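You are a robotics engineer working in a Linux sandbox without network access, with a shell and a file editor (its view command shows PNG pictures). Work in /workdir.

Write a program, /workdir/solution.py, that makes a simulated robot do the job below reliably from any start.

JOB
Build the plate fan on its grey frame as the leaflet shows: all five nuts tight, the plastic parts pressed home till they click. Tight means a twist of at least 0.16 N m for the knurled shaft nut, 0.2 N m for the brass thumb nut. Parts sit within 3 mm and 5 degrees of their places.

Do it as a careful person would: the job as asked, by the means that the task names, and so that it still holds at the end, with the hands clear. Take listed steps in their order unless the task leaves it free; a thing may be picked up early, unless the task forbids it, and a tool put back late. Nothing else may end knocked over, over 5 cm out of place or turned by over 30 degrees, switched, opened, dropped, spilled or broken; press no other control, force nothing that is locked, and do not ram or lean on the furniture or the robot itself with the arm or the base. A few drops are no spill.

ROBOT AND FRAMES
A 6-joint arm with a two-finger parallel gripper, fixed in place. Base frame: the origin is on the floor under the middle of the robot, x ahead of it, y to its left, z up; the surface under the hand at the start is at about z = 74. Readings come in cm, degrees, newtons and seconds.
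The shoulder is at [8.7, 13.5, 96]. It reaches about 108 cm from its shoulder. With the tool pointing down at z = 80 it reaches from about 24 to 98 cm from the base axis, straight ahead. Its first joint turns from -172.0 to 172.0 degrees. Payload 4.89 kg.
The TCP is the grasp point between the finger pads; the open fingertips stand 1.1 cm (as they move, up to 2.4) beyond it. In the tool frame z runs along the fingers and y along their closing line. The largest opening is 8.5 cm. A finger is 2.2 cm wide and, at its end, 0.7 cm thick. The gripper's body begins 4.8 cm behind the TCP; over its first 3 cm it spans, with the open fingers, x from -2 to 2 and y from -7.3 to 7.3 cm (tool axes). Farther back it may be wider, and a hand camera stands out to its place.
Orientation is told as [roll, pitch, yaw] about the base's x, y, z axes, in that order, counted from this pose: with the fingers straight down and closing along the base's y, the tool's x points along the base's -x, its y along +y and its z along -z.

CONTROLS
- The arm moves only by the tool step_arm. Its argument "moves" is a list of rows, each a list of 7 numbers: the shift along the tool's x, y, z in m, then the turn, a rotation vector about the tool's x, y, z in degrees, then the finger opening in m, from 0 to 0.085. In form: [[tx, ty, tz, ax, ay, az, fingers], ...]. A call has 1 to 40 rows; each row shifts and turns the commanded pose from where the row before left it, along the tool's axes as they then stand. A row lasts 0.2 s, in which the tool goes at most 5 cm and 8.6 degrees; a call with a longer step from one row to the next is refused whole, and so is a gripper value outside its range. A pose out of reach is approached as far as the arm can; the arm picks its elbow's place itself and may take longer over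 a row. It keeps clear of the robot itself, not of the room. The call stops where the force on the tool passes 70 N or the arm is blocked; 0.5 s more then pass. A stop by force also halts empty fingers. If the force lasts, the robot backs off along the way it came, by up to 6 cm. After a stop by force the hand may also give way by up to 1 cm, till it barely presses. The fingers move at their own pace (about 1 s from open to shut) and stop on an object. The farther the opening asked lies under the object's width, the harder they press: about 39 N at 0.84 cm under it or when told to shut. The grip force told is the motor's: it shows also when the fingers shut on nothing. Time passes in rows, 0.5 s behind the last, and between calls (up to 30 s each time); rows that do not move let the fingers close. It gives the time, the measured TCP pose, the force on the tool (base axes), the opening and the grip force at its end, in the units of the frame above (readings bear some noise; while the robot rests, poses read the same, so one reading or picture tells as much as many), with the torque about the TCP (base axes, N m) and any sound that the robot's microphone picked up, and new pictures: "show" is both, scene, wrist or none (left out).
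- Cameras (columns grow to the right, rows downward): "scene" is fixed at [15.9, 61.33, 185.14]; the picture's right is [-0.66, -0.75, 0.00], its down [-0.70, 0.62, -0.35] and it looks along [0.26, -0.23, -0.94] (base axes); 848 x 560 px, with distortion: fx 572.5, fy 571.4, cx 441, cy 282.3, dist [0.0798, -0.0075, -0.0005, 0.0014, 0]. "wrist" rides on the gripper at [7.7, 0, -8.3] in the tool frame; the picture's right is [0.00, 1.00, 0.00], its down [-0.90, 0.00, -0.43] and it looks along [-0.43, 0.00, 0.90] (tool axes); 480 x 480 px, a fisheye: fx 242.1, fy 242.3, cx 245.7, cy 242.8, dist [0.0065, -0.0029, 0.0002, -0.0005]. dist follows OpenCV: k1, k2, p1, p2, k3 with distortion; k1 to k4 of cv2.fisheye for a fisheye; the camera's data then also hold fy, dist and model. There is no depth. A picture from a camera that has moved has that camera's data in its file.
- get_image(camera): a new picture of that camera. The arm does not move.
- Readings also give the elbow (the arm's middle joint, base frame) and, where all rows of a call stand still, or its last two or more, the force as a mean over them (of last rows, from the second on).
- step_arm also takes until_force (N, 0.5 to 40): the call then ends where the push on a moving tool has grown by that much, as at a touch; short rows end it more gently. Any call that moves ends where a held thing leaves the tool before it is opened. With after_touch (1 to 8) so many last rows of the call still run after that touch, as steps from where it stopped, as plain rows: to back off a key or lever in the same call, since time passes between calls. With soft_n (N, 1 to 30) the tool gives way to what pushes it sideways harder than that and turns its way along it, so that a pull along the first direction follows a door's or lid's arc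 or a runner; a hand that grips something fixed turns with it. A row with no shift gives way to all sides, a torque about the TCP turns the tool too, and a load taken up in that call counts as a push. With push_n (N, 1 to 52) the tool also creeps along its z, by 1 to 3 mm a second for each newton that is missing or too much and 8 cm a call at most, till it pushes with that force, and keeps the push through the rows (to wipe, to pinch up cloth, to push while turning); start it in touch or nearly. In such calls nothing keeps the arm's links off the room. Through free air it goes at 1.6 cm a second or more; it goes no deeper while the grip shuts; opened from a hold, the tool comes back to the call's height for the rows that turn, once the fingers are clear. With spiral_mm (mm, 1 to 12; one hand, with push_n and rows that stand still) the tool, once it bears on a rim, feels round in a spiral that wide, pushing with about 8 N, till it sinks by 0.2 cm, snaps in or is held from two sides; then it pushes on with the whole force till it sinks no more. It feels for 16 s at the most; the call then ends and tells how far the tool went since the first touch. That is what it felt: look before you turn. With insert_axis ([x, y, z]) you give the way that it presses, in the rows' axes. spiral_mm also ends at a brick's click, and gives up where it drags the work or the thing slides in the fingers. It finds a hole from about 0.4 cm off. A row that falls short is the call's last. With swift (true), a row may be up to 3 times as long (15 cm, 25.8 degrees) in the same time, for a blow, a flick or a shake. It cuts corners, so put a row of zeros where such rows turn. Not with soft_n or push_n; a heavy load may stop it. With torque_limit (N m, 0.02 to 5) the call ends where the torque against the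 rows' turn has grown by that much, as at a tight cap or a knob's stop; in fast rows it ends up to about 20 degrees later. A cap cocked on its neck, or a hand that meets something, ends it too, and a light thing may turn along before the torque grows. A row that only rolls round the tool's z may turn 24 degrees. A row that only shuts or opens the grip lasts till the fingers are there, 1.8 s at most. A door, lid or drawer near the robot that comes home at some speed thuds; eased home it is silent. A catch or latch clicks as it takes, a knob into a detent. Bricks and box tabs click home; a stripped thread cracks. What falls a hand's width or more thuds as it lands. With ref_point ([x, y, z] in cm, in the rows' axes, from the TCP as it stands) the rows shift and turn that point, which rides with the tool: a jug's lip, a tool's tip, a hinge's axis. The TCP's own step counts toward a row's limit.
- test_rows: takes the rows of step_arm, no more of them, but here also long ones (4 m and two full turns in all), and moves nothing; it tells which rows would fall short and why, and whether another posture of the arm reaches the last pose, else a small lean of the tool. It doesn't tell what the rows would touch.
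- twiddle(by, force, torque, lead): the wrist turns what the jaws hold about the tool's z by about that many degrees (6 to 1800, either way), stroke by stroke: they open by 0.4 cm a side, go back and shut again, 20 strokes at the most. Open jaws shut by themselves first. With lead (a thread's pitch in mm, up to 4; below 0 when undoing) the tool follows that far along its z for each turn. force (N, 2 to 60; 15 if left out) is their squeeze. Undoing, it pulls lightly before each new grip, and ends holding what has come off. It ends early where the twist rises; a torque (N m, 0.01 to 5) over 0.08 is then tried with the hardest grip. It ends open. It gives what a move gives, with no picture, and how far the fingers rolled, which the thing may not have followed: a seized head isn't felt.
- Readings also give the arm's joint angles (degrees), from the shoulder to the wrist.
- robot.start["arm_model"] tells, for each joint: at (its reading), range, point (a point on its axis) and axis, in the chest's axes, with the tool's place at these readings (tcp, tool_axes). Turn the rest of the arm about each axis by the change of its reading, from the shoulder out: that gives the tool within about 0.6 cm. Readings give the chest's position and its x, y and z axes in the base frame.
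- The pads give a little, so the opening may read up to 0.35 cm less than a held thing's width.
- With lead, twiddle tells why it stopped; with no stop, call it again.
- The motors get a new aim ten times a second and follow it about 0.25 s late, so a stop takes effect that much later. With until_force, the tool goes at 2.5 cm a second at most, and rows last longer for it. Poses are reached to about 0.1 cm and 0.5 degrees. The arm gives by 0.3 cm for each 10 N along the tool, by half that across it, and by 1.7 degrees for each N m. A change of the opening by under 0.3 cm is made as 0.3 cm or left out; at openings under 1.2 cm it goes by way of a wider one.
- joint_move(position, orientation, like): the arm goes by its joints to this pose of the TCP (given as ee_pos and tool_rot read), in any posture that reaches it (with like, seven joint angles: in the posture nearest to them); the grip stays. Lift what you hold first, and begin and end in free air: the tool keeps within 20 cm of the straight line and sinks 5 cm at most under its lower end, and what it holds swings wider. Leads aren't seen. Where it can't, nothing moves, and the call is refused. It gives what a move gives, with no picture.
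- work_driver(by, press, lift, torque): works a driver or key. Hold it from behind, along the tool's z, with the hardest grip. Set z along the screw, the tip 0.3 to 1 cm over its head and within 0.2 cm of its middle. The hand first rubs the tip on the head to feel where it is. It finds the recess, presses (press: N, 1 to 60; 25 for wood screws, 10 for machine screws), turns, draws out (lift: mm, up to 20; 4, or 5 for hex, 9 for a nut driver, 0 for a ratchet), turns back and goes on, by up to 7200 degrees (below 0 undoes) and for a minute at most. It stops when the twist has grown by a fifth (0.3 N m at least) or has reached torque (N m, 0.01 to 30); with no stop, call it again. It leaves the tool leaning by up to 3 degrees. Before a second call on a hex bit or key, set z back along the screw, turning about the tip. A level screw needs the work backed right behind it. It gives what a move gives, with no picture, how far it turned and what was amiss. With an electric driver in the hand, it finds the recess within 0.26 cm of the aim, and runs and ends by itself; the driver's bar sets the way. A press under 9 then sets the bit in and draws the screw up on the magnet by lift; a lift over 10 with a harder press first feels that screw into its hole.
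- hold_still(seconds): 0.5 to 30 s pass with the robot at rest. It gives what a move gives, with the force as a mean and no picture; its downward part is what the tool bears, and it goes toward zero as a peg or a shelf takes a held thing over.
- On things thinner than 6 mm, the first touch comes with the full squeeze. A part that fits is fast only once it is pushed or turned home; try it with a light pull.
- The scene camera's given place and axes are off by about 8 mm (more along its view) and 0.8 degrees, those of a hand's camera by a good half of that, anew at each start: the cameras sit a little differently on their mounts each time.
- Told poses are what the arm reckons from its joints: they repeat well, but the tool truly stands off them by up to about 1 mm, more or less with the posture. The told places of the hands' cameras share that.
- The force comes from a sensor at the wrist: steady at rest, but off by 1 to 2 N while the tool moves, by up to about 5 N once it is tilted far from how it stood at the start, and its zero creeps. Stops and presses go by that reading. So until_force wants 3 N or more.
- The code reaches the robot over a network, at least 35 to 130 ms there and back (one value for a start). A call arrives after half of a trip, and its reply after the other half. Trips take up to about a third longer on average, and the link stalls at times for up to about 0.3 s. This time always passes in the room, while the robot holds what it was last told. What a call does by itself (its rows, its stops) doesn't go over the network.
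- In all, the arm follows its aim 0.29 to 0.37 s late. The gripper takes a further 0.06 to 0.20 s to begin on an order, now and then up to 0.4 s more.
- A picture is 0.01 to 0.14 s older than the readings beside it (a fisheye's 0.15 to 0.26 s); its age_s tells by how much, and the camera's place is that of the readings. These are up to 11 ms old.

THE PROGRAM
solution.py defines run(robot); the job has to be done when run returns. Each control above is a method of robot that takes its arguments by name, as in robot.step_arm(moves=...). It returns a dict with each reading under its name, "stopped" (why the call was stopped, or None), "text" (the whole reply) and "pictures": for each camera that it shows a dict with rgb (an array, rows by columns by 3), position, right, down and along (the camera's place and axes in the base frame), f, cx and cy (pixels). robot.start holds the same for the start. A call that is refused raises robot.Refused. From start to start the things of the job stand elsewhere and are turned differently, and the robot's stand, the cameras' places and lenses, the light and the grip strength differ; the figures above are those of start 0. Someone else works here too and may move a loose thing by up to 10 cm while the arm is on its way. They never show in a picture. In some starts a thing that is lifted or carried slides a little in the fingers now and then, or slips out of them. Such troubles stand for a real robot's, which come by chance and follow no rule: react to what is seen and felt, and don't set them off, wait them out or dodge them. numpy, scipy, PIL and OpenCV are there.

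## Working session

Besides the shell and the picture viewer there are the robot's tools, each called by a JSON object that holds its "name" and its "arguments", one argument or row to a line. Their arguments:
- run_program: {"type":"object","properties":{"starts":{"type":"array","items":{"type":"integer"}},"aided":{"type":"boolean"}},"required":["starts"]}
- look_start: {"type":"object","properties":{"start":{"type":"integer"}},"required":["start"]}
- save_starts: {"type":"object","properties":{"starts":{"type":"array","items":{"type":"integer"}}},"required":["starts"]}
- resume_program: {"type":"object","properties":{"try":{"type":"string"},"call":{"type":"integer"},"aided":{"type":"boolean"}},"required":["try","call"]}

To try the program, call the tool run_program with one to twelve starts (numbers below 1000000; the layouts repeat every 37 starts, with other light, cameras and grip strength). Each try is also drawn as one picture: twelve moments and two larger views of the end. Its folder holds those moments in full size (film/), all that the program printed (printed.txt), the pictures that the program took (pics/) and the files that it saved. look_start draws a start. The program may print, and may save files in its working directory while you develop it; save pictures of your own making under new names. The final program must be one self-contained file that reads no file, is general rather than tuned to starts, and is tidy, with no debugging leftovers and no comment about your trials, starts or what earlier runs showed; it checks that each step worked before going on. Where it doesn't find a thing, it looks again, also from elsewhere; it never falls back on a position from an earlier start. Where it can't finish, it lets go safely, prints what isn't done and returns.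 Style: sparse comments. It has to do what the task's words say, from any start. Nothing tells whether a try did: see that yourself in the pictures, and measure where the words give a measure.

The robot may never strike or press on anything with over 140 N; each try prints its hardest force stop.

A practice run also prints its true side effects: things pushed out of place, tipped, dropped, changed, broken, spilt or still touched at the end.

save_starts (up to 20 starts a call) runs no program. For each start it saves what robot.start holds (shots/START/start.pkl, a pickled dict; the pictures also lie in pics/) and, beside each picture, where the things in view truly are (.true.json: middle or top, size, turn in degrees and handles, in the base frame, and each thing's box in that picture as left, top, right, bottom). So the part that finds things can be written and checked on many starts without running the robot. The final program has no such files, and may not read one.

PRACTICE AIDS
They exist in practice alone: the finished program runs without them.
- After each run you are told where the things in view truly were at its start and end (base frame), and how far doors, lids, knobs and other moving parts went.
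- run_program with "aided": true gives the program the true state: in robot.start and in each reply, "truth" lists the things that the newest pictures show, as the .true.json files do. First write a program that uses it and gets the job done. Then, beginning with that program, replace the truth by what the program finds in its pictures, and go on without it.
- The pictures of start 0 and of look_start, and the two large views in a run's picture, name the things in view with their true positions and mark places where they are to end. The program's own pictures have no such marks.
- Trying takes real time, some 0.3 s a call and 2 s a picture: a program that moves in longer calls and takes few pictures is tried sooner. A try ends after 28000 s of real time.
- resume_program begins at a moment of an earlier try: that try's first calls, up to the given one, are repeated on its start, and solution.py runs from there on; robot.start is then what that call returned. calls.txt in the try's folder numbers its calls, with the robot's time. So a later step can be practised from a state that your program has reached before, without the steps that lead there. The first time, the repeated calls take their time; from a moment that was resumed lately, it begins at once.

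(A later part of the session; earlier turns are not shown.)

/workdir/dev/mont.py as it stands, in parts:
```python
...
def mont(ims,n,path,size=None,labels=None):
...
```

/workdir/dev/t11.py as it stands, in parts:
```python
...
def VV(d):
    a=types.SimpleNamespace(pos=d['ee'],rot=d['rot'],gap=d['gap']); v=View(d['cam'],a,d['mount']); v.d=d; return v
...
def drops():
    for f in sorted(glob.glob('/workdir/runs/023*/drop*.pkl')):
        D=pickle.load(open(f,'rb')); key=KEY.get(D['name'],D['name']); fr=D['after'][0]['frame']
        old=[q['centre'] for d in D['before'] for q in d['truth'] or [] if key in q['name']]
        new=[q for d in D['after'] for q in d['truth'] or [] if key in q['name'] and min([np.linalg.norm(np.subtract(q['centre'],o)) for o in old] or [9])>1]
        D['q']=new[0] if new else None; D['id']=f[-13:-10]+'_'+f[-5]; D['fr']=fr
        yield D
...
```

```bash
cd /workdir/dev; cat src/e_job.py
```

```text
class Job(Site):
    def locate(self, kind):
        """A loose part of this kind, measured from straight above: its shape as it lies, and its pose."""
        for spacing, height in ((16, 36), (11, 31), (8, 27), (None, None)):
            for _ in range(12):
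                guesses = [find for find in self.loose if kind in (find.kind, find.kind.upright)]
                if not guesses:
                    break
                xy = max(guesses, key=lambda find: find.rank).pose
                view = self.look(xy, 24)
                self.loose = [find for find in self.loose if apart(find.pose, xy) > 9]
                finds = [find for find in self.note(view, xy, 13, 0.1)
                         if apart(find.pose, xy) < 2.5 and kind in (find.kind, find.kind.upright)]
                for find in finds:
                    if find.kind.upright:
                        return find.kind, np.array(find.pose)
                    if find.sure or kind in self.upset and not find.rival:
                        find.pose, share = fit_part(view, kind, find.pose)
                        if share > 0.35 and (kind not in self.upset or self.stands(kind, find.pose, view)):
                            return kind, find.pose
                self.loose = [find for find in self.loose if find not in finds]
            if spacing:
                if spacing < 10:
                    self.upset.add(kind)
                self.survey(spacing, height)
        raise Failed(f"no {kind.name} was found")

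    def feel_top(self, kind, lowest):
        """Sets the fingertips on the top of the part below them and gives its foot's height."""
        gap = 4.5 if kind is IMPELLER else 0.0 if kind.square or kind is CAP else 0.7 * kind.width
        length = kind.height + tip_length(gap)
        self.arm.fingers(gap)
        self.arm.rise(lowest + length - self.arm.height, 0.15, until_force=4)
        return self.arm.height - length

    def stands(self, kind, pose, view):
        """Whether a part that may have tumbled is the right way up, by its height and the marks on its top."""
        if kind in (GUARD, IMPELLER):
            return True
        grasp = self.plan_grasp(kind, pose)
        if grasp.tilt:
            return True
        self.arm.fingers(grasp.gap)
        self.travel(at(pose, max(kind.size) + 3.0), grasp.yaw, exact=True)
        if kind in (BLOCK, CAPACITOR) and max(marked(seen, kind, pose) for seen in (view, self.picture())) < 0.3:
            return False
        return -0.22 < self.feel_top(kind, -0.5) < 0.35

    def plan_grasp(self, kind, pose, foot=0.0):
        """Where the upright hand cannot get at a part, it leans."""
        for tilts, limit in (((0,), 150), ((0, 15, 25, 35, 45), np.inf)):
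            grasps = []
            for tilt in tilts:
                for turn, width in kind.sides():
                    fingers = attitude(pose[2] + turn, tilt)[:, 2]
                    tips = at(pose, foot + kind.tips + 1.1 * heading(tilt)[1]) + fingers * (1, 1, 0)
                    if width < kind.width + 0.1 or tilt and width < 7:
                        grasps.append(Grasp(tips - tip_length(width) * fingers, pose[2] + turn, tilt, width))
            grasp = self.easiest(grasps, pose, limit)
            if grasp:
                return grasp
        raise Failed(f"the {kind.name} lies out of reach")

    def plan_roll(self, kind, pose):
        """A grasp that leans toward the camera, with the fingertips clear of the side that is to go down."""
        grasps = []
        for yaw in (pose[2], pose[2] + 180):
            tips = at(pose[:2] + min(kind.size[0] / 2 - 1.1, 0.55) * heading(yaw), kind.tips + 0.55)
            if abs(self.arm.roll(tips, yaw)) < 100:
                grasps.append(Grasp(tips - tip_length(kind.width) * attitude(yaw, -30)[:, 2], yaw, -30, kind.width))
        return self.easiest(grasps, pose, 150)

    def plan_set_down(self, kind, pose, grasp, roll):
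        """Where and how a part so taken goes back on the bench: rolled a quarter turn, or else where it is easier to take."""
        foot = at(pose, 0) + roll * np.r_[kind.size[0] * heading(grasp.yaw), kind.top] / 2
        foot = attitude(grasp.yaw, grasp.tilt).T @ (foot - grasp.pos)
        tilt, turn = grasp.tilt + 90 * roll, pose[2] - grasp.yaw
        for spot in self.free_spots(kind, pose):
            out = self.arm.outward(spot)
            yaws = out + (np.arange(-60, 61, 15) if roll else np.arange(-165, 166, 15))
            to_roll = kind.upright and not roll
            if to_roll:
                yaws = yaws[np.abs(wrap(yaws + turn - out, 180)) < 35]
            down = self.easiest([Grasp(spot - attitude(yaw, tilt) @ foot, yaw, tilt, grasp.width) for yaw in yaws], spot, 100)
            if down and (not to_roll or self.plan_roll(kind, np.r_[spot[:2], down.yaw + turn])) and self.is_bare(spot, kind.bulk + 1):
                return down
        raise Failed(f"no room was found to set the {kind.name} down")

    def hover(self, kind, grasp):
        self.lift()
        self.arm.fingers(grasp.gap)
        return self.travel(grasp.pos + (kind.height - kind.tips + 0.8) * UP, grasp.yaw, grasp.tilt, exact=True)

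    def close_on(self, grasp, tolerance=0.35):
        arm = self.arm
        if not arm.rise(grasp.pos[2] - arm.pos[2], 0.3, until_force=5):
            return False
        arm.fingers(grasp.width - tolerance - 1.15)
        if abs(arm.gap - grasp.width) < tolerance:
            return True
        arm.fingers(grasp.gap)
        return False

    def grasp(self, kind, pose, grasp):
        if not self.hover(kind, grasp):
            return False
        if not kind.upright:
            seen, share = fit_part(self.picture(), kind, pose, (5, 3, 2, 1.5))
            if share < 0.25 or apart(seen, pose) > (0.5 if grasp.tilt else 0.25):
                return False
        if not self.close_on(grasp, 0.8 if kind.upright else 0.35):
            return False
        self.hold = Hold(kind, pose, grasp, self.arm, self.picture())
        self.loose = [find for find in self.loose if apart(find.pose, pose) > 2]
        self.lift()
        return True

    def holding(self):
        return abs(self.arm.gap - self.hold.gap) < 0.5

    def let_go(self):
        self.arm.fingers(self.hold.gap + 1.0)
        self.hold = None

    def put_down(self, grasp=None):
        """Sets the held part on the bench, by default back where it was."""
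        hold, grasp = self.hold, grasp or self.hold.grasp
        if self.holding() and self.travel(grasp.pos + 2.5 * UP, grasp.yaw, grasp.tilt):
            self.arm.rise(-3.0, 0.15, until_force=4)
        kind = hold.kind.upright or hold.kind
        self.upset.add(kind)
        self.loose += [Find(kind, (*xy[:2], 0.0), 1.0) for xy in [self.arm.pos] + [hold.source] * (not self.holding())]
        self.let_go()
        self.lift()

    def pick(self, kind):
        """A tumbled part is first rolled upright, and a far one set down where the upright hand gets at it."""
        for _ in range(14):
            shape, pose = self.locate(kind)
            roll = self.plan_roll(shape, pose) if shape.upright else None
            grasp = roll or self.plan_grasp(shape, pose)
            down = self.plan_set_down(shape, pose, grasp, grasp is roll) if grasp.tilt or shape.upright else None
            if not self.grasp(shape, pose, grasp):
                self.upset.add(kind)
            elif down is None:
                return
            else:
                self.put_down(down)
        raise Failed(f"the {kind.name} could not be picked up")

    def way_nearer(self, places):
        """The shortest slide of the frame over bare mat that brings these places on it into reach."""
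        home = bearing_of(self.arm.axis[:2] - self.frame[:2])
        grounds = [Ground(self.look(self.frame[:2] + 17 * heading(home + turn), 30), self.frame, 48) for turn in (-80, 0, 80)]
        points = lattice(self.frame, 42, 0.5).reshape(-1, 3)
        points = points[~np.any([ground.behind(ground.mat, points) for ground in grounds], axis=0)]
        points = points[beyond_frame(local(points, self.frame)) > 0.7]
        weights = np.where(self.on_bench(points), 1.0, 10.0)
        ways = []
        for turn in range(-80, 81, 8):
            swept = np.zeros(len(points), bool)
            for length in range(1, 26):
                shift = length * np.r_[heading(home + turn), 0.0]
                swept |= beyond_frame(local(points - shift, self.frame)) < min(0.2 * length, 2.0)
                if self.in_reach(placed(places, self.frame) + shift, 2.5).all():
                    ways.append((length + 3 * weights[swept].sum(), shift))
                    break
        if not ways:
            raise Failed("the frame stands out of reach")
        return min(ways, key=lambda way: way[0])[1]

    def bring_near(self, step):
        """Slides the frame, held at its axis, until the upright hand reaches the step's seat."""
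        places = [(*place, 0.0) for place in (STUDS if step.place in STUDS else [step.place])]
        for _ in range(4):
            self.measure_frame(step.place)
            if self.in_reach(placed(places, self.frame), 1.0).all():
                return
            shift = self.way_nearer(places)
            self.measure_frame(SHAFT)
            kind, foot = [(SPINDLE, 0.0), *((done.kind, done.home) for done in self.fitted if done.place == SHAFT)][-1]
            grasp = self.plan_grasp(kind, self.frame, foot)
            if self.hover(kind, grasp) and self.close_on(grasp):
                start = self.arm.pos
                self.arm.shift(shift, 0.3, until_force=30)
                self.frame[:2] += (self.arm.pos - start)[:2]
                self.arm.fingers(grasp.gap)
        raise Failed("the frame could not be brought into reach")

    def seat_yaw(self, step):
        period = step.kind.period or 90
        out = self.arm.outward(placed([*step.place, 0.0], self.frame))
        return out + wrap(self.frame[2] - self.hold.turn - out, period)

    def seat(self, step, foot):
        """The TCP's place and yaw that hold the part over its seat, with its foot at this height."""
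        yaw = self.seat_yaw(step)
        return placed([*step.place, foot], self.frame) - attitude(yaw) @ self.hold.foot, yaw

    def lower(self, step):
        """Down until the part rests; where it hangs on an edge, the hand pushes lightly, then feels for the hole."""
        arm = self.arm
        if step.snug < step.clear - 1:
            if arm.rise(step.snug + 0.9 + self.hang - arm.height, 0.3, until_force=4):
                arm.move(*self.seat(step, step.snug + 0.3), exact=True)
        stalls = 0
        while stalls < 3 and self.holding():
            before = arm.height
            arm.rise(step.rest - 0.3 + self.hang - arm.height, 0.15, until_force=4)
            if arm.height - self.hang < step.rest + 0.2:
                arm.stay(3, push_n=5)
                return arm.height - self.hang > step.home - 0.18 and self.holding()
            if before - arm.height < 0.1:
                stalls += 1
                if stalls == 1:
                    arm.stay(4, push_n=8)
                elif stalls == 2:
                    arm.stay(4, push_n=8, spiral_mm=2.5)
        return False

    def fell_on_seat(self, step):
        """Whether a part that has slipped out lies on its seat; the hand then holds it again."""
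        grasp = Grasp(*self.seat(step, step.rest), 0.0, self.hold.grasp.width, play=1.0)
        return (apart(self.arm.pos, grasp.pos) < 4 and self.hover(step.kind, grasp) and self.close_on(grasp)
                and self.hold.slide(self.picture()) < 6)

    def insert(self, step):
        for _ in range(2):
            if self.holding() and self.travel(*self.seat(step, step.clear + 0.6), exact=True):
                view = self.picture()
                if self.holding() and (self.hold.slide(view) > 1 or not self.frame_stayed(view, step.place)):
                    return False
                if self.lower(step):
                    return True
            if not self.holding():
                return self.fell_on_seat(step)
            if step.kind is not GUARD:
                self.measure_frame(step.place)
        return False

    def press(self, step):
        arm = self.arm
        self.let_go()
        arm.rise(step.kind.height - step.kind.tips + 0.9, 1.0)
        self.feel_top(step.kind, step.home - 0.4)
        for force in range(8, 37, 4):
            if "snap" in arm.heard or "click" in arm.heard:
                return
            arm.stay(5, push_n=force)
        if "snap" not in arm.heard and "click" not in arm.heard:
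            raise Failed(f"the {step.kind.name} did not click")

    def tighten(self, step):
        arm = self.arm
        self.hold = None
        for _ in range(7):
            reply = arm.take(self.robot.twiddle(by=1800, lead=step.pitch, torque=step.twist))
            arm.grip = arm.gap
            if "rose to the torque" in reply["text"]:
                arm.rise(step.kind.height + 1.0, 1.0)
                if self.feel_top(step.kind, step.home - 0.4) < step.home + 0.25:
                    return
                break
        raise Failed(f"the {step.kind.name} did not go tight on its seat")

    def fit(self, step):
        for _ in range(8):
            self.bring_near(step)
            self.pick(step.kind)
            self.arm.heard = ""
            if self.insert(step):
                break
            self.put_down()
        else:
            raise Failed(f"the {step.kind.name} did not go onto its seat")
        if step.pressed:
            self.press(step)
        elif step.pitch:
            self.tighten(step)
        else:
            self.let_go()
        self.lift()
        self.fitted.append(step)

    def build(self):
        if self.frame is None:
            self.calibrate()
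        for step in LEAFLET[len(self.fitted):]:
            self.fit(step)

    def withdraw(self):
        try:
            if self.hold is not None:
                self.put_down()
            self.lift()
            self.arm.rise(8.0, 2.0)
        except self.robot.Refused as trouble:
            print(f"The hand could not be drawn back: {trouble}")


def run(robot):
    job = Job(robot)
    try:
        job.build()
    except Exception as trouble:
        left = ", ".join(step.kind.name for step in LEAFLET[len(job.fitted):])
        print(f"Stopped: {trouble}. Not fitted: {left}.")
    else:
        print("The fan is built.")
    job.withdraw()
```

```bash
cd /workdir/dev; cat tracer.py ed.py ev.py x_in.py t11.py t12.py t13.py
```

```text
import pickle,time,os,sys,numpy as np
import fan
from spy import Spy
def fmt(x):
    if isinstance(x,fan.Step): return f'{x.kind.name}@{x.place}'
    if isinstance(x,fan.Kind): return x.name+('~'+fmt(x.size[:2])+fmt(x.top) if x.upright else '')
    if isinstance(x,fan.Grasp): return 'G'+fmt((x.pos-(0,0,74),x.yaw,x.tilt,x.width))
    if isinstance(x,fan.View): return 'view'
    if isinstance(x,(tuple,list,np.ndarray)): return '('+' '.join(fmt(y) for y in x)+')'
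    if isinstance(x,(float,np.floating)): return f'{x:.2f}'
    return str(x)
def run(robot,state=None,body=None,pics=True):
    spy=Spy(robot); t0=time.time(); ev=open('events.txt','w'); jobs=[]
    def say(*a):
        l=f'{spy.n} '+' '.join(a); ev.write(l+'\n'); ev.flush(); spy.note(l)
    def hook(cls,name,extra=None):
        fn=getattr(cls,name)
        def w(self,*a,**k):
            try: r=fn(self,*a,**k)
            except Exception as e: say(name,*map(fmt,a),'RAISED',repr(e)); raise
            say(name,*map(fmt,a),'->',fmt(r),extra(self,r) if extra else ''); return r
        setattr(cls,name,w)
    J=fan.Job
    for n in ('locate','plan_set_down','is_bare','put_down','insert','feel_top','survey','way_nearer','recover','plan_grasp','close_on','frame_stayed','stands','plan_roll','fell_on_seat'):
        if hasattr(J,n): hook(J,n)
    hook(J,'grasp',lambda s,r:f'gap {s.arm.gap} yaw {s.arm.yaw:.0f} tilt {s.arm.tilt:.0f} '+(fmt(s.hold.foot) if s.hold else ''))
    hook(J,'lower',lambda s,r:f'foot {s.arm.height-s.hang:.2f} F {s.arm.reply["contact_force"]}')
    hook(J,'fit_frame',lambda s,r:'d'+fmt(r[0][:3]-s.frame)); hook(fan.Hold,'slide')
    hook(J,'calibrate',lambda s,r:fmt(s.mount)+fmt(s.frame)); hook(J,'find_frame',lambda s,r:fmt(s.frame))
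    hook(J,'press',lambda s,r:f'F {s.arm.reply["contact_force"]} h {s.arm.height:.2f} {s.arm.heard}'); hook(J,'tighten')
    fp=fan.fit_part
    def fit_part(view,kind,pose,*a):
        r=fp(view,kind,pose,*a); say('fit_part',kind.name,'d'+fmt(r[0]-pose),fmt(r[1])); return r
    fan.fit_part=fit_part
    pic=J.picture
    def picture(s):
        v=pic(s); tag=sys._getframe(1).f_code.co_name
        if tag=='look': tag=sys._getframe(2).f_code.co_name.strip('<>')
        if pics: pickle.dump(dict(tag=tag,cam=v.picture,ee=s.arm.pos,rot=s.arm.rot,gap=s.arm.gap,mount=s.mount,frame=s.frame,n=len(s.fitted),truth=spy.last.get('truth')),open(f'p{spy.n:04d}_{tag}.pkl','wb'))
        return v
    J.picture=picture
    holding=J.holding
    def holding2(s):
        r=holding(s)
        if not r and not getattr(s.hold,'told',0):
            s.hold.told=1; o=spy.get_image(camera='wrist'); key={'shaft nut':'shaft nut','thumb nut':'thumb'}.get(s.hold.kind.name,s.hold.kind.name)
            pickle.dump(dict(tag='slip',cam=o['pictures']['wrist'],ee=s.arm.pos,rot=s.arm.rot,gap=s.arm.gap,mount=s.mount,frame=s.frame,n=len(s.fitted),truth=o.get('truth')),open(f'p{spy.n:04d}_slip.pkl','wb'))
            say('SLIP False',s.hold.kind.name,'tcp',fmt(s.arm.pos-(0,0,74)),'src',fmt(s.hold.source),str([(q['centre'],q['tilt']) for q in o.get('truth',[]) if key in q['name']]))
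        return r
    J.holding=holding2
    fit=J.fit
    def fit2(s,step):
        fit(s,step); say('DONE',fmt(step),f'real {time.time()-t0:.0f}s cpu {time.process_time():.0f}s')
        pickle.dump(dict(mount=s.mount,frame=s.frame,n=len(s.fitted),loose=[(f.kind.name,f.pose,f.likeness,f.rival) for f in s.loose if not f.kind.upright],grounds=s.grounds,camera=s.camera),open(f'state{spy.n}.pkl','wb'))
    J.fit=fit2
    init=J.__init__
    def init2(s,r):
        if state:
            st=pickle.load(open(state,'rb')); K={q.kind.name:q.kind for q in fan.LEAFLET}
            s.robot=r; s.arm=fan.Arm(r); s.hold=None; s.upset=set()
            s.mount,s.frame,s.grounds,s.camera=st['mount'],st['frame'],st['grounds'],st['camera']; s.fitted=list(fan.LEAFLET[:st['n']]); s.loose=[fan.Find(K[a],*b) for a,*b in st['loose']]
        else: init(s,r)
    J.__init__=init2
    if body: body(J(spy),say)
    else: fan.run(spy)
    print(f'real {time.time()-t0:.0f}s')
def sub(f,a,b):
    f='/workdir/dev/src/'+f; s=open(f).read(); assert s.count(a)==1,(f,a,s.count(a)); open(f,'w').write(s.replace(a,b))
def between(f,a,b,new):
    f='/workdir/dev/src/'+f; s=open(f).read(); assert s.count(a)==1,(f,a,s.count(a)); i=s.index(a); j=s.index(b,i) if b else len(s); open(f,'w').write(s[:i]+new+s[j:])
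A,M,B,C,D,J='a_head.py','a_models.py','b_arm.py','c_view.py','d_site.py','e_job.py'
import sys,glob,re
# anomalies in the events of a run
for d in sorted(glob.glob(f'/workdir/runs/{sys.argv[1]}*')):
    L=open(d+'/events.txt').read().split('\n'); print('==',d.split('/')[-1],sum('DONE' in l for l in L),'done',[l for l in L if 'DONE' in l][-1:][0].split('real')[1] if any('DONE' in l for l in L) else '')
    skip=sys.argv[2] if len(sys.argv)>2 else '@@@'
    for l in L:
        w=l.split()
        if len(w)<2: continue
        if re.search(skip,l): break
        bad='False' in l or 'RAISED' in l or w[1] in('put_down','way_nearer','recover') or (w[1]=='slide' and w[-1]!='0') or (w[1] in('survey','find_frame') and int(w[0])>80)
        if w[1]=='fit_frame':
            m=re.search(r'\) ([\d.]+) (\d+)\) d\((\S+) (\S+) (\S+)\)',l); sh,met,dx,dy,dt=map(float,m.groups()); n=sum('DONE' in q for q in L[:L.index(l)])
            bad=sh<(0.4 if n>=15 else 0.65) or abs(dx)>.12 or abs(dy)>.12 or abs(dt)>.6
        if w[1]=='fit_part': bad=float(w[-1])<0.5
        if bad: print('  ',l[:150])
from fan import *
import os,pickle,time
PLAN={0:(0,['stator','bearing','spacer','bearing','shaft nut','rotor','impeller']),
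 1:(1,['bearing','spacer','bearing','shaft nut','rotor','impeller']),
 2:(3,['bearing','shaft nut','rotor']),3:(4,['rotor','shaft nut']),4:(5,['shaft nut','impeller']),5:(6,['impeller']),
 6:(7,['nose cap','terminal block','capacitor','cover','sleeve','sleeve','sleeve','sleeve','guard']),
 7:(7,['nose cap','terminal block','capacitor','cover','sleeve','sleeve','sleeve','sleeve','guard']),
 8:(8,['terminal block','capacitor','sleeve','sleeve','sleeve','sleeve','cover','guard']),
 9:(10,['cover','sleeve','sleeve','sleeve','sleeve','guard']),10:(15,['guard']),11:(16,['thumb nut']*4)}
def views(job,tag):
    job.measure_frame(SHAFT); out=[]
    for p in ((0,0),(11,0),(0,10),(-10,0),(0,-10)):
        xy=placed([*p,0.0],job.frame); o=job.arm.outward(xy); v=job.look(xy,24.5,o+wrap(job.frame[2]-o,90))
        out.append(dict(cam=v.picture,ee=job.arm.pos,rot=job.arm.rot,gap=job.arm.gap,mount=job.mount,frame=job.frame.copy(),n=len(job.fitted),truth=job.robot.seen))
    return out
def drop(job,step,rng):
    arm=job.arm; pos,yaw=job.seat(step,SAFE); pos[2]=BENCH+job.cruise
    way=arm.line(pos,yaw,rng.uniform(-8,8))
    over=[i for i,(p,r) in enumerate(way) if beyond_frame(local(p,job.frame))<1.0]
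    i=max(0,int(rng.choice(over+[len(way)]*2))-1)
    way=way+[way[-1]]*3
    while i>30:
        arm.run(way[:20]); way=way[20:]; i-=20
    rows=arm.rows(way[:i+4]); 
    for r in rows[i:]: r[6]=min(.085,(job.hold.gap+1.2)/100)
    arm.take(job.robot.step_arm(moves=rows)); arm.grip=rows[-1][6]*100; arm.stay(4)
    return way[i][0]
def body(job,say):
    n=int(os.getcwd().split('start')[-1]); rng=np.random.default_rng(n); stage,names=PLAN[n%37%12]
    job.calibrate(); t0=time.time()
    for step in LEAFLET[:stage]: job.fit(step)
    before=views(job,''); used=[]; k=0
    while time.time()-t0<2500 and names:
        name=names[0]; steps=[s for s in LEAFLET[stage:] if s.kind.name==name]; step=steps[rng.integers(len(steps))]
        try:
            job.upset.clear() if not used else None
            job.pick(step.kind); src=job.hold.source
            if not job.holding(): job.put_down(); continue
            p=drop(job,step,rng); job.hold=None
            after=views(job,''); k+=1
            pickle.dump(dict(name=name,stage=stage,before=before,after=after,at=p,src=src),open(f'drop{k}.pkl','wb')); before=after
            say('RESULT',name,'dropped at',str(local(p,job.frame).round(1)))
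        except Failed as e:
            say('RESULT',name,'FAILED',str(e)); job.hold=None
            if 'frame' in str(e): break
        names=names[1:]
        if not names and stage in(3,4,5,6,15,16) and len(used)<3:
            used.append(1); names=PLAN[n%37%12][1]; job.upset|={s.kind for s in LEAFLET if s.kind.name in names}; job.loose=[]; job.survey(16,36)
            names=[q for q in names if any(f.kind.name==q for f in job.known())]
from load import *
import sys
def VV(d):
    a=types.SimpleNamespace(pos=d['ee'],rot=d['rot'],gap=d['gap']); v=View(d['cam'],a,d['mount']); v.d=d; return v
KEY={'guard':'wire guard','thumb nut':'thumb'}
def drops():
    for f in sorted(glob.glob('/workdir/runs/023*/drop*.pkl')):
        D=pickle.load(open(f,'rb')); key=KEY.get(D['name'],D['name']); fr=D['after'][0]['frame']
        old=[q['centre'] for d in D['before'] for q in d['truth'] or [] if key in q['name']]
        new=[q for d in D['after'] for q in d['truth'] or [] if key in q['name'] and min([np.linalg.norm(np.subtract(q['centre'],o)) for o in old] or [9])>1]
        D['q']=new[0] if new else None; D['id']=f[-13:-10]+'_'+f[-5]; D['fr']=fr
        yield D
if __name__=='__main__':
    ims=[];lab=[]
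    for D in drops():
        q=D['q']; fr=D['fr']; p=local(np.array(q['centre']),fr) if q else None
        inside=q is not None and beyond_frame(p)<2.5
        print(D['id'],D['stage'],D['name'],'at',local(D['at'],fr)[:2].round(0),'->',None if q is None else (p.round(1).tolist(),q['tilt']),'IN' if inside else '')
        if inside:
            v=min(map(VV,D['after']),key=lambda v:apart(v.pos,q['centre'])); x,y,rgb,s=v.plan(q['centre'],10,q['centre'][2]-74,0.09); ims.append(rgb.clip(0,255)); lab.append(D['id']+' '+D['name'])
    mont(ims,6,'/workdir/a.png',222,lab)
from t11 import *
from scipy.ndimage import label, map_coordinates
K={q.kind.name:q.kind for q in LEAFLET}
def changes(old,new,fitted,kind,P):
    STEP=0.12
    flat=lattice((2,0),30,STEP)-BENCH*UP
    (a,sa),(b,sb)=(v.sample(v.project(placed(flat,v.d['frame']))) for v in (old,new))
    a,b=(cv2.GaussianBlur(np.maximum(q,0),(0,0),1) for q in (a,b))
    d=np.linalg.norm(np.sqrt(a+10)-np.sqrt(b+10),axis=2)
    m=np.uint8((d>P['thr'])&(foreign(b)>0.4)&(b[...,2]<1.3*b[...,0]+8))
    disc=cv2.getStructuringElement(cv2.MORPH_ELLIPSE,(5,5))
    m=cv2.morphologyEx(m,cv2.MORPH_CLOSE,disc); m=np.uint8(binary_fill_holes(m)&(cv2.distanceTransform(1-m,2,3)<12)); m=cv2.morphologyEx(m,cv2.MORPH_OPEN,disc)
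    return flat,m,sa&sb
def hull(D,kind,P,idx=range(5)):
    fitted=[s for s in LEAFLET[:D['stage']] if s.kind not in(IMPELLER,GUARD)]
    pts=lattice((2,0),17,0.2)-BENCH*UP; rel=frame_relief(pts[...,0],pts[...,1],fitted)
    if D['stage']>6: r=np.hypot(pts[...,0],pts[...,1]); rel=np.maximum(rel,(r<2.6)*6.6)
    zs=np.arange(0.3,11,0.2); yes=np.zeros((len(zs),*rel.shape)); no=yes.copy()
    for i in idx:
        o,n=VV(D['before'][i]),VV(D['after'][i]); flat,m,seen=changes(o,n,fitted,kind,P); eye=local(n.pos,n.d['frame'])
        front=np.zeros(m.shape)
        def cells(z): return ((eye[:2]+(pts[...,:2]-eye[:2])*eye[2]/(eye[2]-z)-flat[0,0,:2])/0.12).astype('f4')[...,::-1].copy()
        hid=np.zeros(m.shape,'u1')
        for k in range(len(zs))[::-1]:
            z=zs[k]; c=cells(z)
            vis=cv2.remap(np.uint8(seen)&(1-hid),c,None,cv2.INTER_NEAREST)>0; ch=cv2.remap(m,c,None,cv2.INTER_NEAREST)>0
            yes[k]+=vis&ch; no[k]+=vis&~ch
            cc=np.clip(c[rel>=z].round().astype(int),0,len(m)-1); h=np.zeros_like(hid); h[cc[:,1],cc[:,0]]=1; hid|=cv2.dilate(h,np.ones((3,3),'u1'))
    occ=(yes>=2)&(no<=(yes>=4)*P['tol'])&(zs[:,None,None]>rel+0.1)&(beyond_frame(pts)<4.5)
    lab,n=label(occ); 
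    if not n: return None
    w=np.bincount(lab.ravel(),weights=(yes*occ).ravel()); w[0]=0; best=lab==w.argmax()
    area=(best*yes).sum((1,2)); k=area.argmax()
    return zs[k],pts[best[k]][:,:2],best.sum()*.008,zs[best.any((1,2))][[0,-1]],best,pts
if __name__=='__main__':
  P=dict(thr=1.0,tol=0); ims=[];lab=[]
  for D in drops():
    q=D['q']; kind=K[D['name']]
    if kind in(IMPELLER,GUARD) or q is None: continue
    p=local(np.array(q['centre']),D['fr']); inside=beyond_frame(p)<2.5
    t=time.time(); h=hull(D,kind,P)
    if h is None: print(D['id'],D['name'],inside,'none'); continue
    z,xy,vol,zr,best,pts=h; c,(l,w),yaw=cv2.minAreaRect(np.float32(xy))
    if inside or vol>0.3: print(D['id'],D['name'],'IN' if inside else 'out',f'err {apart(c,p):.1f} z {z:.1f} true {p[2]:.1f} range {zr.round(1)} size {l:.1f}x{w:.1f} vol {vol:.1f} of {np.prod(kind.size):.0f}')
    if inside:
        v=min(map(VV,D['after']),key=lambda v:apart(v.pos,q['centre'])); x,y,rgb,s=v.plan(q['centre'],7,z,0.06); im=rgb.clip(0,255).astype('u1').copy()
        w_=placed(np.c_[xy,0*xy[:,0]],D['fr'])
        for a in w_: cv2.circle(im,(int((a[1]-y[0,0])/.06),int((a[0]-x[0,0])/.06)),0,(255,0,0),-1)
        ims.append(im); lab.append(D['id'])
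  print(time.time()-t); mont(ims,6,'/workdir/a.png',222,lab)
from t12 import *
import t12
def changes(old,new,fitted,kind,P):
    STEP=0.12
    flat=lattice((2,0),30,STEP)-BENCH*UP
    (a,sa),(b,sb)=(v.sample(v.project(placed(flat,v.d['frame']))) for v in (old,new))
    a,b=(cv2.GaussianBlur(np.maximum(q,0),(0,0),1) for q in (a,b))
    gain=np.log((b+12)/(a+12))
    level=gain.mean(2)
    sharp=np.hypot(cv2.Sobel(level,-1,1,0),cv2.Sobel(level,-1,0,1))/8
    thing=(foreign(b)>0.4)&(b[...,2]<1.3*b[...,0]+8)
    disc=cv2.getStructuringElement(cv2.MORPH_ELLIPSE,(5,5))
    def solid(mask,hole):
        mask=cv2.morphologyEx(np.uint8(mask),cv2.MORPH_CLOSE,disc)
        return binary_fill_holes(mask)&(cv2.distanceTransform(1-mask,2,3)<hole)
    changed=solid(thing&(np.linalg.norm(np.sqrt(a+10)-np.sqrt(b+10),axis=2)>P['thr']),12)
    unshaded=solid(thing&((np.ptp(gain,axis=2)>P['hue'])|(level>P['up'])|(sharp>P['sharp'])),30)
    m=cv2.morphologyEx(np.uint8(changed&unshaded),cv2.MORPH_OPEN,disc)
    t12.last=(b,m)
    return flat,m,sa&sb
t12.changes=changes
def reduce(h,kind):
    z,xy,vol,zr,best,pts=h
    depth=distance_transform_edt(np.pad(best,((0,1),(0,0),(0,0))))[:-1]*0.2
    core=depth>0.8*depth.max(); k,i,j=np.argwhere(core).mean(0); z=0.3+0.2*k; c=pts[0,0,:2]+0.2*np.array([i,j])
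    sec=cv2.morphologyEx(np.uint8(best[int(round(k))]),cv2.MORPH_OPEN,cv2.getStructuringElement(cv2.MORPH_ELLIPSE,(2*int(min(kind.size)*0.25/0.2)+1,)*2))
    xy=pts[sec>0][:,:2]; xy=xy[np.linalg.norm(xy-c,axis=1)<0.55*np.linalg.norm(kind.size)]
    return z,xy,depth.max()
if __name__=='__main__':
  P=dict(thr=1.0,hue=0.2,up=0.15,sharp=0.035,tol=0); P.update(eval(sys.argv[1]) if len(sys.argv)>1 else {}); ims=[];lab=[]
  for D in drops():
    q=D['q']; kind=K[D['name']]
    if kind in(IMPELLER,GUARD) or q is None: continue
    p=local(np.array(q['centre']),D['fr']); inside=beyond_frame(p)<2.5
    h=hull(D,kind,P)
    if h is None:
        if inside: print(D['id'],D['name'],inside,'none')
        continue
    z,xy,dm=reduce(h,kind); vol=h[2]
    if len(xy)<3: print(D['id'],'empty',inside); continue
    c,(l,w),yaw=cv2.minAreaRect(np.float32(xy))
    if inside or apart(c,p)>3: print(D['id'],D['name'],'IN' if inside else 'out',f'err {apart(c,p):.1f} z {z:.1f} true {p[2]:.1f} size {l:.1f}x{w:.1f} vol {vol/np.prod(kind.size):.1f} depth {2*dm/min(kind.size):.1f}')
    if inside:
        v=min(map(VV,D['after']),key=lambda v:apart(v.pos,q['centre'])); x,y,rgb,s=v.plan(q['centre'],7,z,0.06); im=rgb.clip(0,255).astype('u1').copy()
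        w_=placed(np.c_[xy,0*xy[:,0]],D['fr'])
        for a in w_: cv2.circle(im,(int((a[1]-y[0,0])/.06),int((a[0]-x[0,0])/.06)),0,(255,0,0),-1)
        ims.append(im); lab.append(D['id'])
  mont(ims,6,'/workdir/a.png',222,lab)
```

```bash
cd /workdir/dev; cat load.py mont.py spy.py | head -80; python3 t11.py | grep IN
```

```text
import pickle,numpy as np,types,time,cv2
from fan import *
from mont import mont
def load(path):
    D=pickle.load(open(path,'rb')); st=D['start']; w=st['pictures']['wrist']
    told=np.array([w['right'],w['down'],w['along']])
    D['mount']=np.r_[told@(w['position']-st['ee_pos']),0,0,0]
    return D
def mk(d,mount):
    if d['cam']['model']!='fisheye': return View(d['cam'])
    a=types.SimpleNamespace(pos=np.array(d['ee']),rot=np.array([d['cam'][k] for k in('right','down','along')]).T@np.array([[0,1,0],[-.9028,0,-.4301],[-.4301,0,.9028]]),gap=d['gap'])
    return View(d['cam'],a,mount)
def overlay(v,P,k=2,col=(255,0,0),im=None,mask=True):
    if im is None:
        im=np.clip(v.rgb,0,255).astype('u1')
        if mask: im[v.usable==0]=im[v.usable==0]//2+np.array([60,0,60],'u1')
        im=cv2.resize(im,None,fx=k,fy=k,interpolation=cv2.INTER_CUBIC)
    for u in v.project(P): cv2.circle(im,tuple(int(round(x)) for x in (u+.5)*k-.5),1,col,-1)
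    return im
import glob
def V(f):
    d=pickle.load(open(f,'rb')); a=types.SimpleNamespace(pos=d['ee'],rot=d['rot'],gap=d['gap']); v=View(d['cam'],a,d['mount']); v.d=d; return v
def P(run,pat=''): return [f for f in sorted(glob.glob(f'/workdir/runs/{run}/p[0-9]*.pkl')) if pat in f.split('/')[-1]]
def tile(f,name,half=4,h=None,idx=0):
    v=V(f); ts=sorted([q for q in v.d['truth'] if name in q['name']],key=lambda q:apart(q['centre'],v.pos)); t=ts[idx]
    x,y,rgb,seen=v.plan(t['centre'],half,(t['foot_top_z'][1]-74) if h is None else h,half/100); return np.clip(rgb,0,255).astype('u1'),t
def byn(run,n,pat): return [f for f in P(run,pat) if pickle.load(open(f,'rb'))['n']==n]
import numpy as np, cv2
def mont(ims,n,path,size=None,labels=None):
    if size: ims=[cv2.resize(i,(size,size) if np.isscalar(size) else size,interpolation=cv2.INTER_CUBIC) for i in ims]
    ims=[np.ascontiguousarray(i if i.ndim==3 else np.dstack([i]*3)).astype('u1') for i in ims]
    h=max(i.shape[0] for i in ims);w=max(i.shape[1] for i in ims)
    M=np.zeros(((len(ims)+n-1)//n*h,n*w,3),'u1')
    for k,i in enumerate(ims):
        i=i.copy()
        if labels: cv2.putText(i,str(labels[k]),(2,12),0,.42,(255,255,0),1,cv2.LINE_AA)
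        M[k//n*h:k//n*h+i.shape[0],k%n*w:k%n*w+i.shape[1]]=i
    cv2.imwrite(path,M[...,::-1])
import numpy as np,time,pickle
class Spy:
    """logs every call into log.txt"""
    def __init__(s,r):
        s.r=r; s.start=r.start; s.Refused=r.Refused; s.n=0; s.f=open('log.txt','w'); s.truth={}; s.last=None; s.t0=time.time()
    def note(s,*a):
        s.f.write('# '+' '.join(str(x) for x in a)+'\n'); s.f.flush()
    def __getattr__(s,name):
        fn=getattr(s.r,name)
        def call(**k):
            o=fn(**k); s.n+=1; s.last=o
            kk={a:b for a,b in k.items() if a!='moves'}
            l=f"{s.n} {name[:4]} {len(k['moves']) if 'moves' in k else ''} {kk if kk else ''}"
            if 'ee_pos' in o:
                p=np.array(o['ee_pos'])-(0,0,74)
                l+=f" p{p.round(2).tolist()} r{np.round(o['tool_rot'],1).tolist()} F{np.round(o.get('mean force',o['contact_force']),1).tolist()} M{np.round(o['moment'],2).tolist()} g{o['finger_gap']}/{o['grasp_force']}"
                ex=[x for x in o['text'].split('\n') if not x.startswith(('time','ee_pos','tool_rot','contact_force','moment','finger_gap','grasp_force','joint angles','elbow','chest','mean force','truth'))]
                if ex: l+=' | '+' | '.join(ex)[:400]
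            s.f.write(l+'\n'); s.f.flush()
            if 'truth' in o and name=='get_image': s.seen=o['truth']
            return o
        return call
148_1 0 stator at [4. 4.] -> ([4.4, -2.2, 2.6], 90) IN
148_3 0 spacer at [-3. -2.] -> ([-3.2, -4.9, 0.6], 180) IN
148_4 0 bearing at [-0. -0.] -> ([-5.0, -2.5, 0.5], 180) IN
148_5 0 shaft nut at [ 11. -10.] -> ([10.7, -9.6, 0.8], 0) IN
148_6 0 rotor at [ 6. -2.] -> ([13.6, -6.2, 2.8], 108) IN
148_7 0 impeller at [17.  3.] -> ([15.5, 3.8, 2.7], 11) IN
149_1 1 bearing at [-11.   6.] -> ([-12.0, 5.7, 0.5], 0) IN
149_2 1 spacer at [0. 0.] -> ([-2.4, -3.0, 1.0], 154) IN
149_3 1 bearing at [-3. -1.] -> ([-4.5, -1.8, 0.9], 16) IN
149_5 1 rotor at [-0. -0.] -> ([3.2, -3.2, 5.5], 113) IN
149_6 1 impeller at [3. 0.] -> ([10.0, -0.5, 6.1], 38) IN
150_1 3 bearing at [-2. -2.] -> ([-3.5, -3.7, 0.5], 180) IN
150_2 3 shaft nut at [ 0. -0.] -> ([6.3, 1.1, 1.1], 42) IN
150_3 3 rotor at [3. 0.] -> ([3.8, 1.5, 6.1], 67) IN
151_1 4 rotor at [-0.  0.] -> ([3.5, -2.7, 5.7], 59) IN
152_3 5 shaft nut at [-0.  0.] -> ([3.1, 5.8, 1.0], 27) IN
152_4 5 impeller at [-4. -0.] -> ([-5.6, 0.1, 7.7], 14) IN
153_1 6 impeller at [6. 1.] -> ([16.8, 2.2, 2.6], 13) IN
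154_1 7 nose cap at [6. 1.] -> ([7.5, 0.9, 6.6], 9) IN
154_2 7 terminal block at [14. -3.] -> ([9.5, -3.0, 2.1], 74) IN
154_5 7 sleeve at [ 3. -0.] -> ([5.0, -3.0, 4.7], 114) IN
154_6 7 sleeve at [8. 8.] -> ([4.6, 4.3, 5.7], 109) IN
154_7 7 sleeve at [-10.  -8.] -> ([-11.9, -11.4, 0.8], 90) IN
155_3 7 capacitor at [10.  1.] -> ([5.6, 1.6, 5.3], 109) IN
155_6 7 sleeve at [-5. -0.] -> ([-6.0, 3.1, 5.7], 62) IN
156_1 8 terminal block at [-5. 11.] -> ([-11.0, 12.0, 0.9], 90) IN
156_4 8 sleeve at [-8. -5.] -> ([-12.3, -2.4, 0.8], 90) IN
157_2 10 sleeve at [  6. -12.] -> ([5.1, -9.7, 1.2], 89) IN
157_6 10 guard at [3. 0.] -> ([4.5, 2.2, 9.1], 9) IN
158_1 15 guard at [  4. -14.] -> ([6.0, -11.8, 7.1], 37) IN
```

View /workdir/a.png

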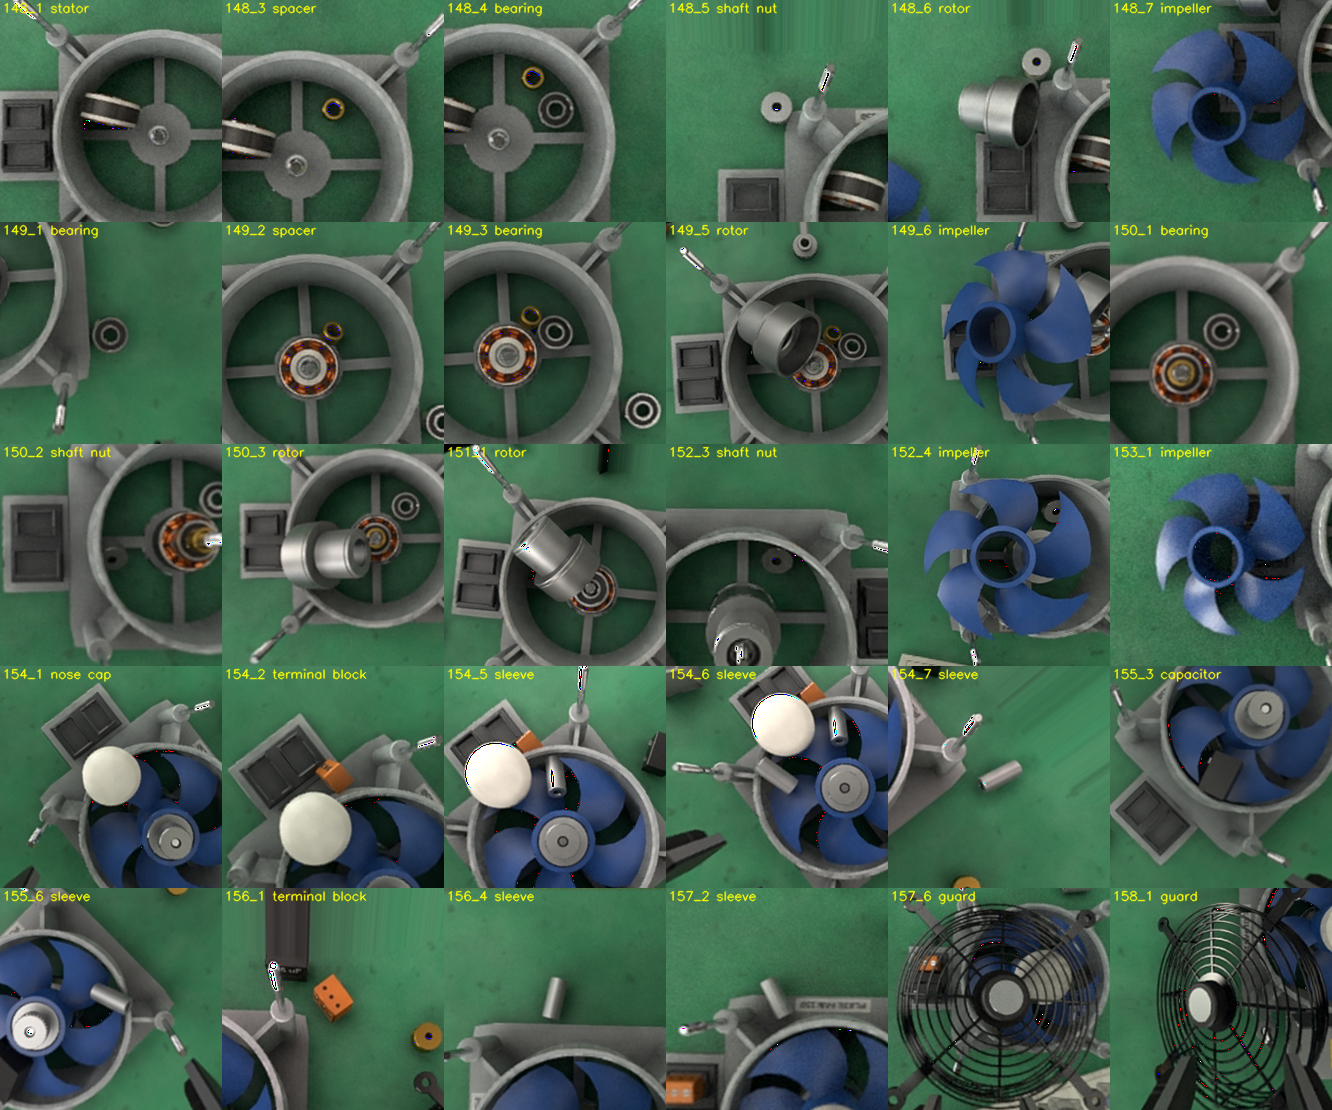

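```bash
cd /workdir/dev; cat > t14a.py <<'E'
from t11 import *
ims=[];lab=[]
for D in drops():
    if D['name'] not in('impeller','guard'): continue
    q=D['q']; print(D['id'],D['name'],q and {k:v for k,v in q.items() if k not in('name','box')})
    for d in D['after']:
        v=VV(d); im=v.rgb.clip(0,255).astype('u1'); im[v.usable==0]//=3
        if D['id'] in('149_6','152_2','156_8','158_1'): ims.append(im); lab.append(D['id'])
mont(ims,5,'/workdir/a.png',280,lab)
E
python3 t14a.py
```

```text
148_7 impeller {'centre': [56.2, 26.5, 76.7], 'size': [14.5, 14.8, 3.2], 'yaw': -98.0, 'tilt': 11, 'foot_top_z': [73.1, 80.3]}
149_6 impeller {'centre': [59.8, 25.8, 80.1], 'size': [14.5, 14.8, 3.2], 'yaw': -59.0, 'tilt': 38, 'foot_top_z': [72.9, 87.3]}
152_2 impeller {'centre': [61.0, 26.3, 77.7], 'size': [14.5, 14.8, 3.2], 'yaw': -96.0, 'tilt': 20, 'foot_top_z': [73.7, 81.7]}
152_4 impeller {'centre': [60.3, 35.6, 81.7], 'size': [14.5, 14.8, 3.2], 'yaw': -130.0, 'tilt': 14, 'foot_top_z': [77.8, 85.7]}
153_1 impeller {'centre': [53.7, 25.0, 76.6], 'size': [14.5, 14.8, 3.2], 'yaw': -113.0, 'tilt': 13, 'foot_top_z': [72.7, 80.5]}
156_8 guard {'centre': [59.9, 47.5, 79.4], 'size': [17.8, 17.8, 5.0], 'yaw': -83.0, 'tilt': 21, 'foot_top_z': [73.3, 85.4]}
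157_6 guard {'centre': [73.4, 51.6, 83.1], 'size': [17.8, 17.8, 5.0], 'yaw': -3.0, 'tilt': 9, 'foot_top_z': [78.8, 87.5]}
158_1 guard {'centre': [54.7, 25.7, 81.1], 'size': [17.8, 17.8, 5.0], 'yaw': 99.0, 'tilt': 37, 'foot_top_z': [72.7, 89.6]}
```

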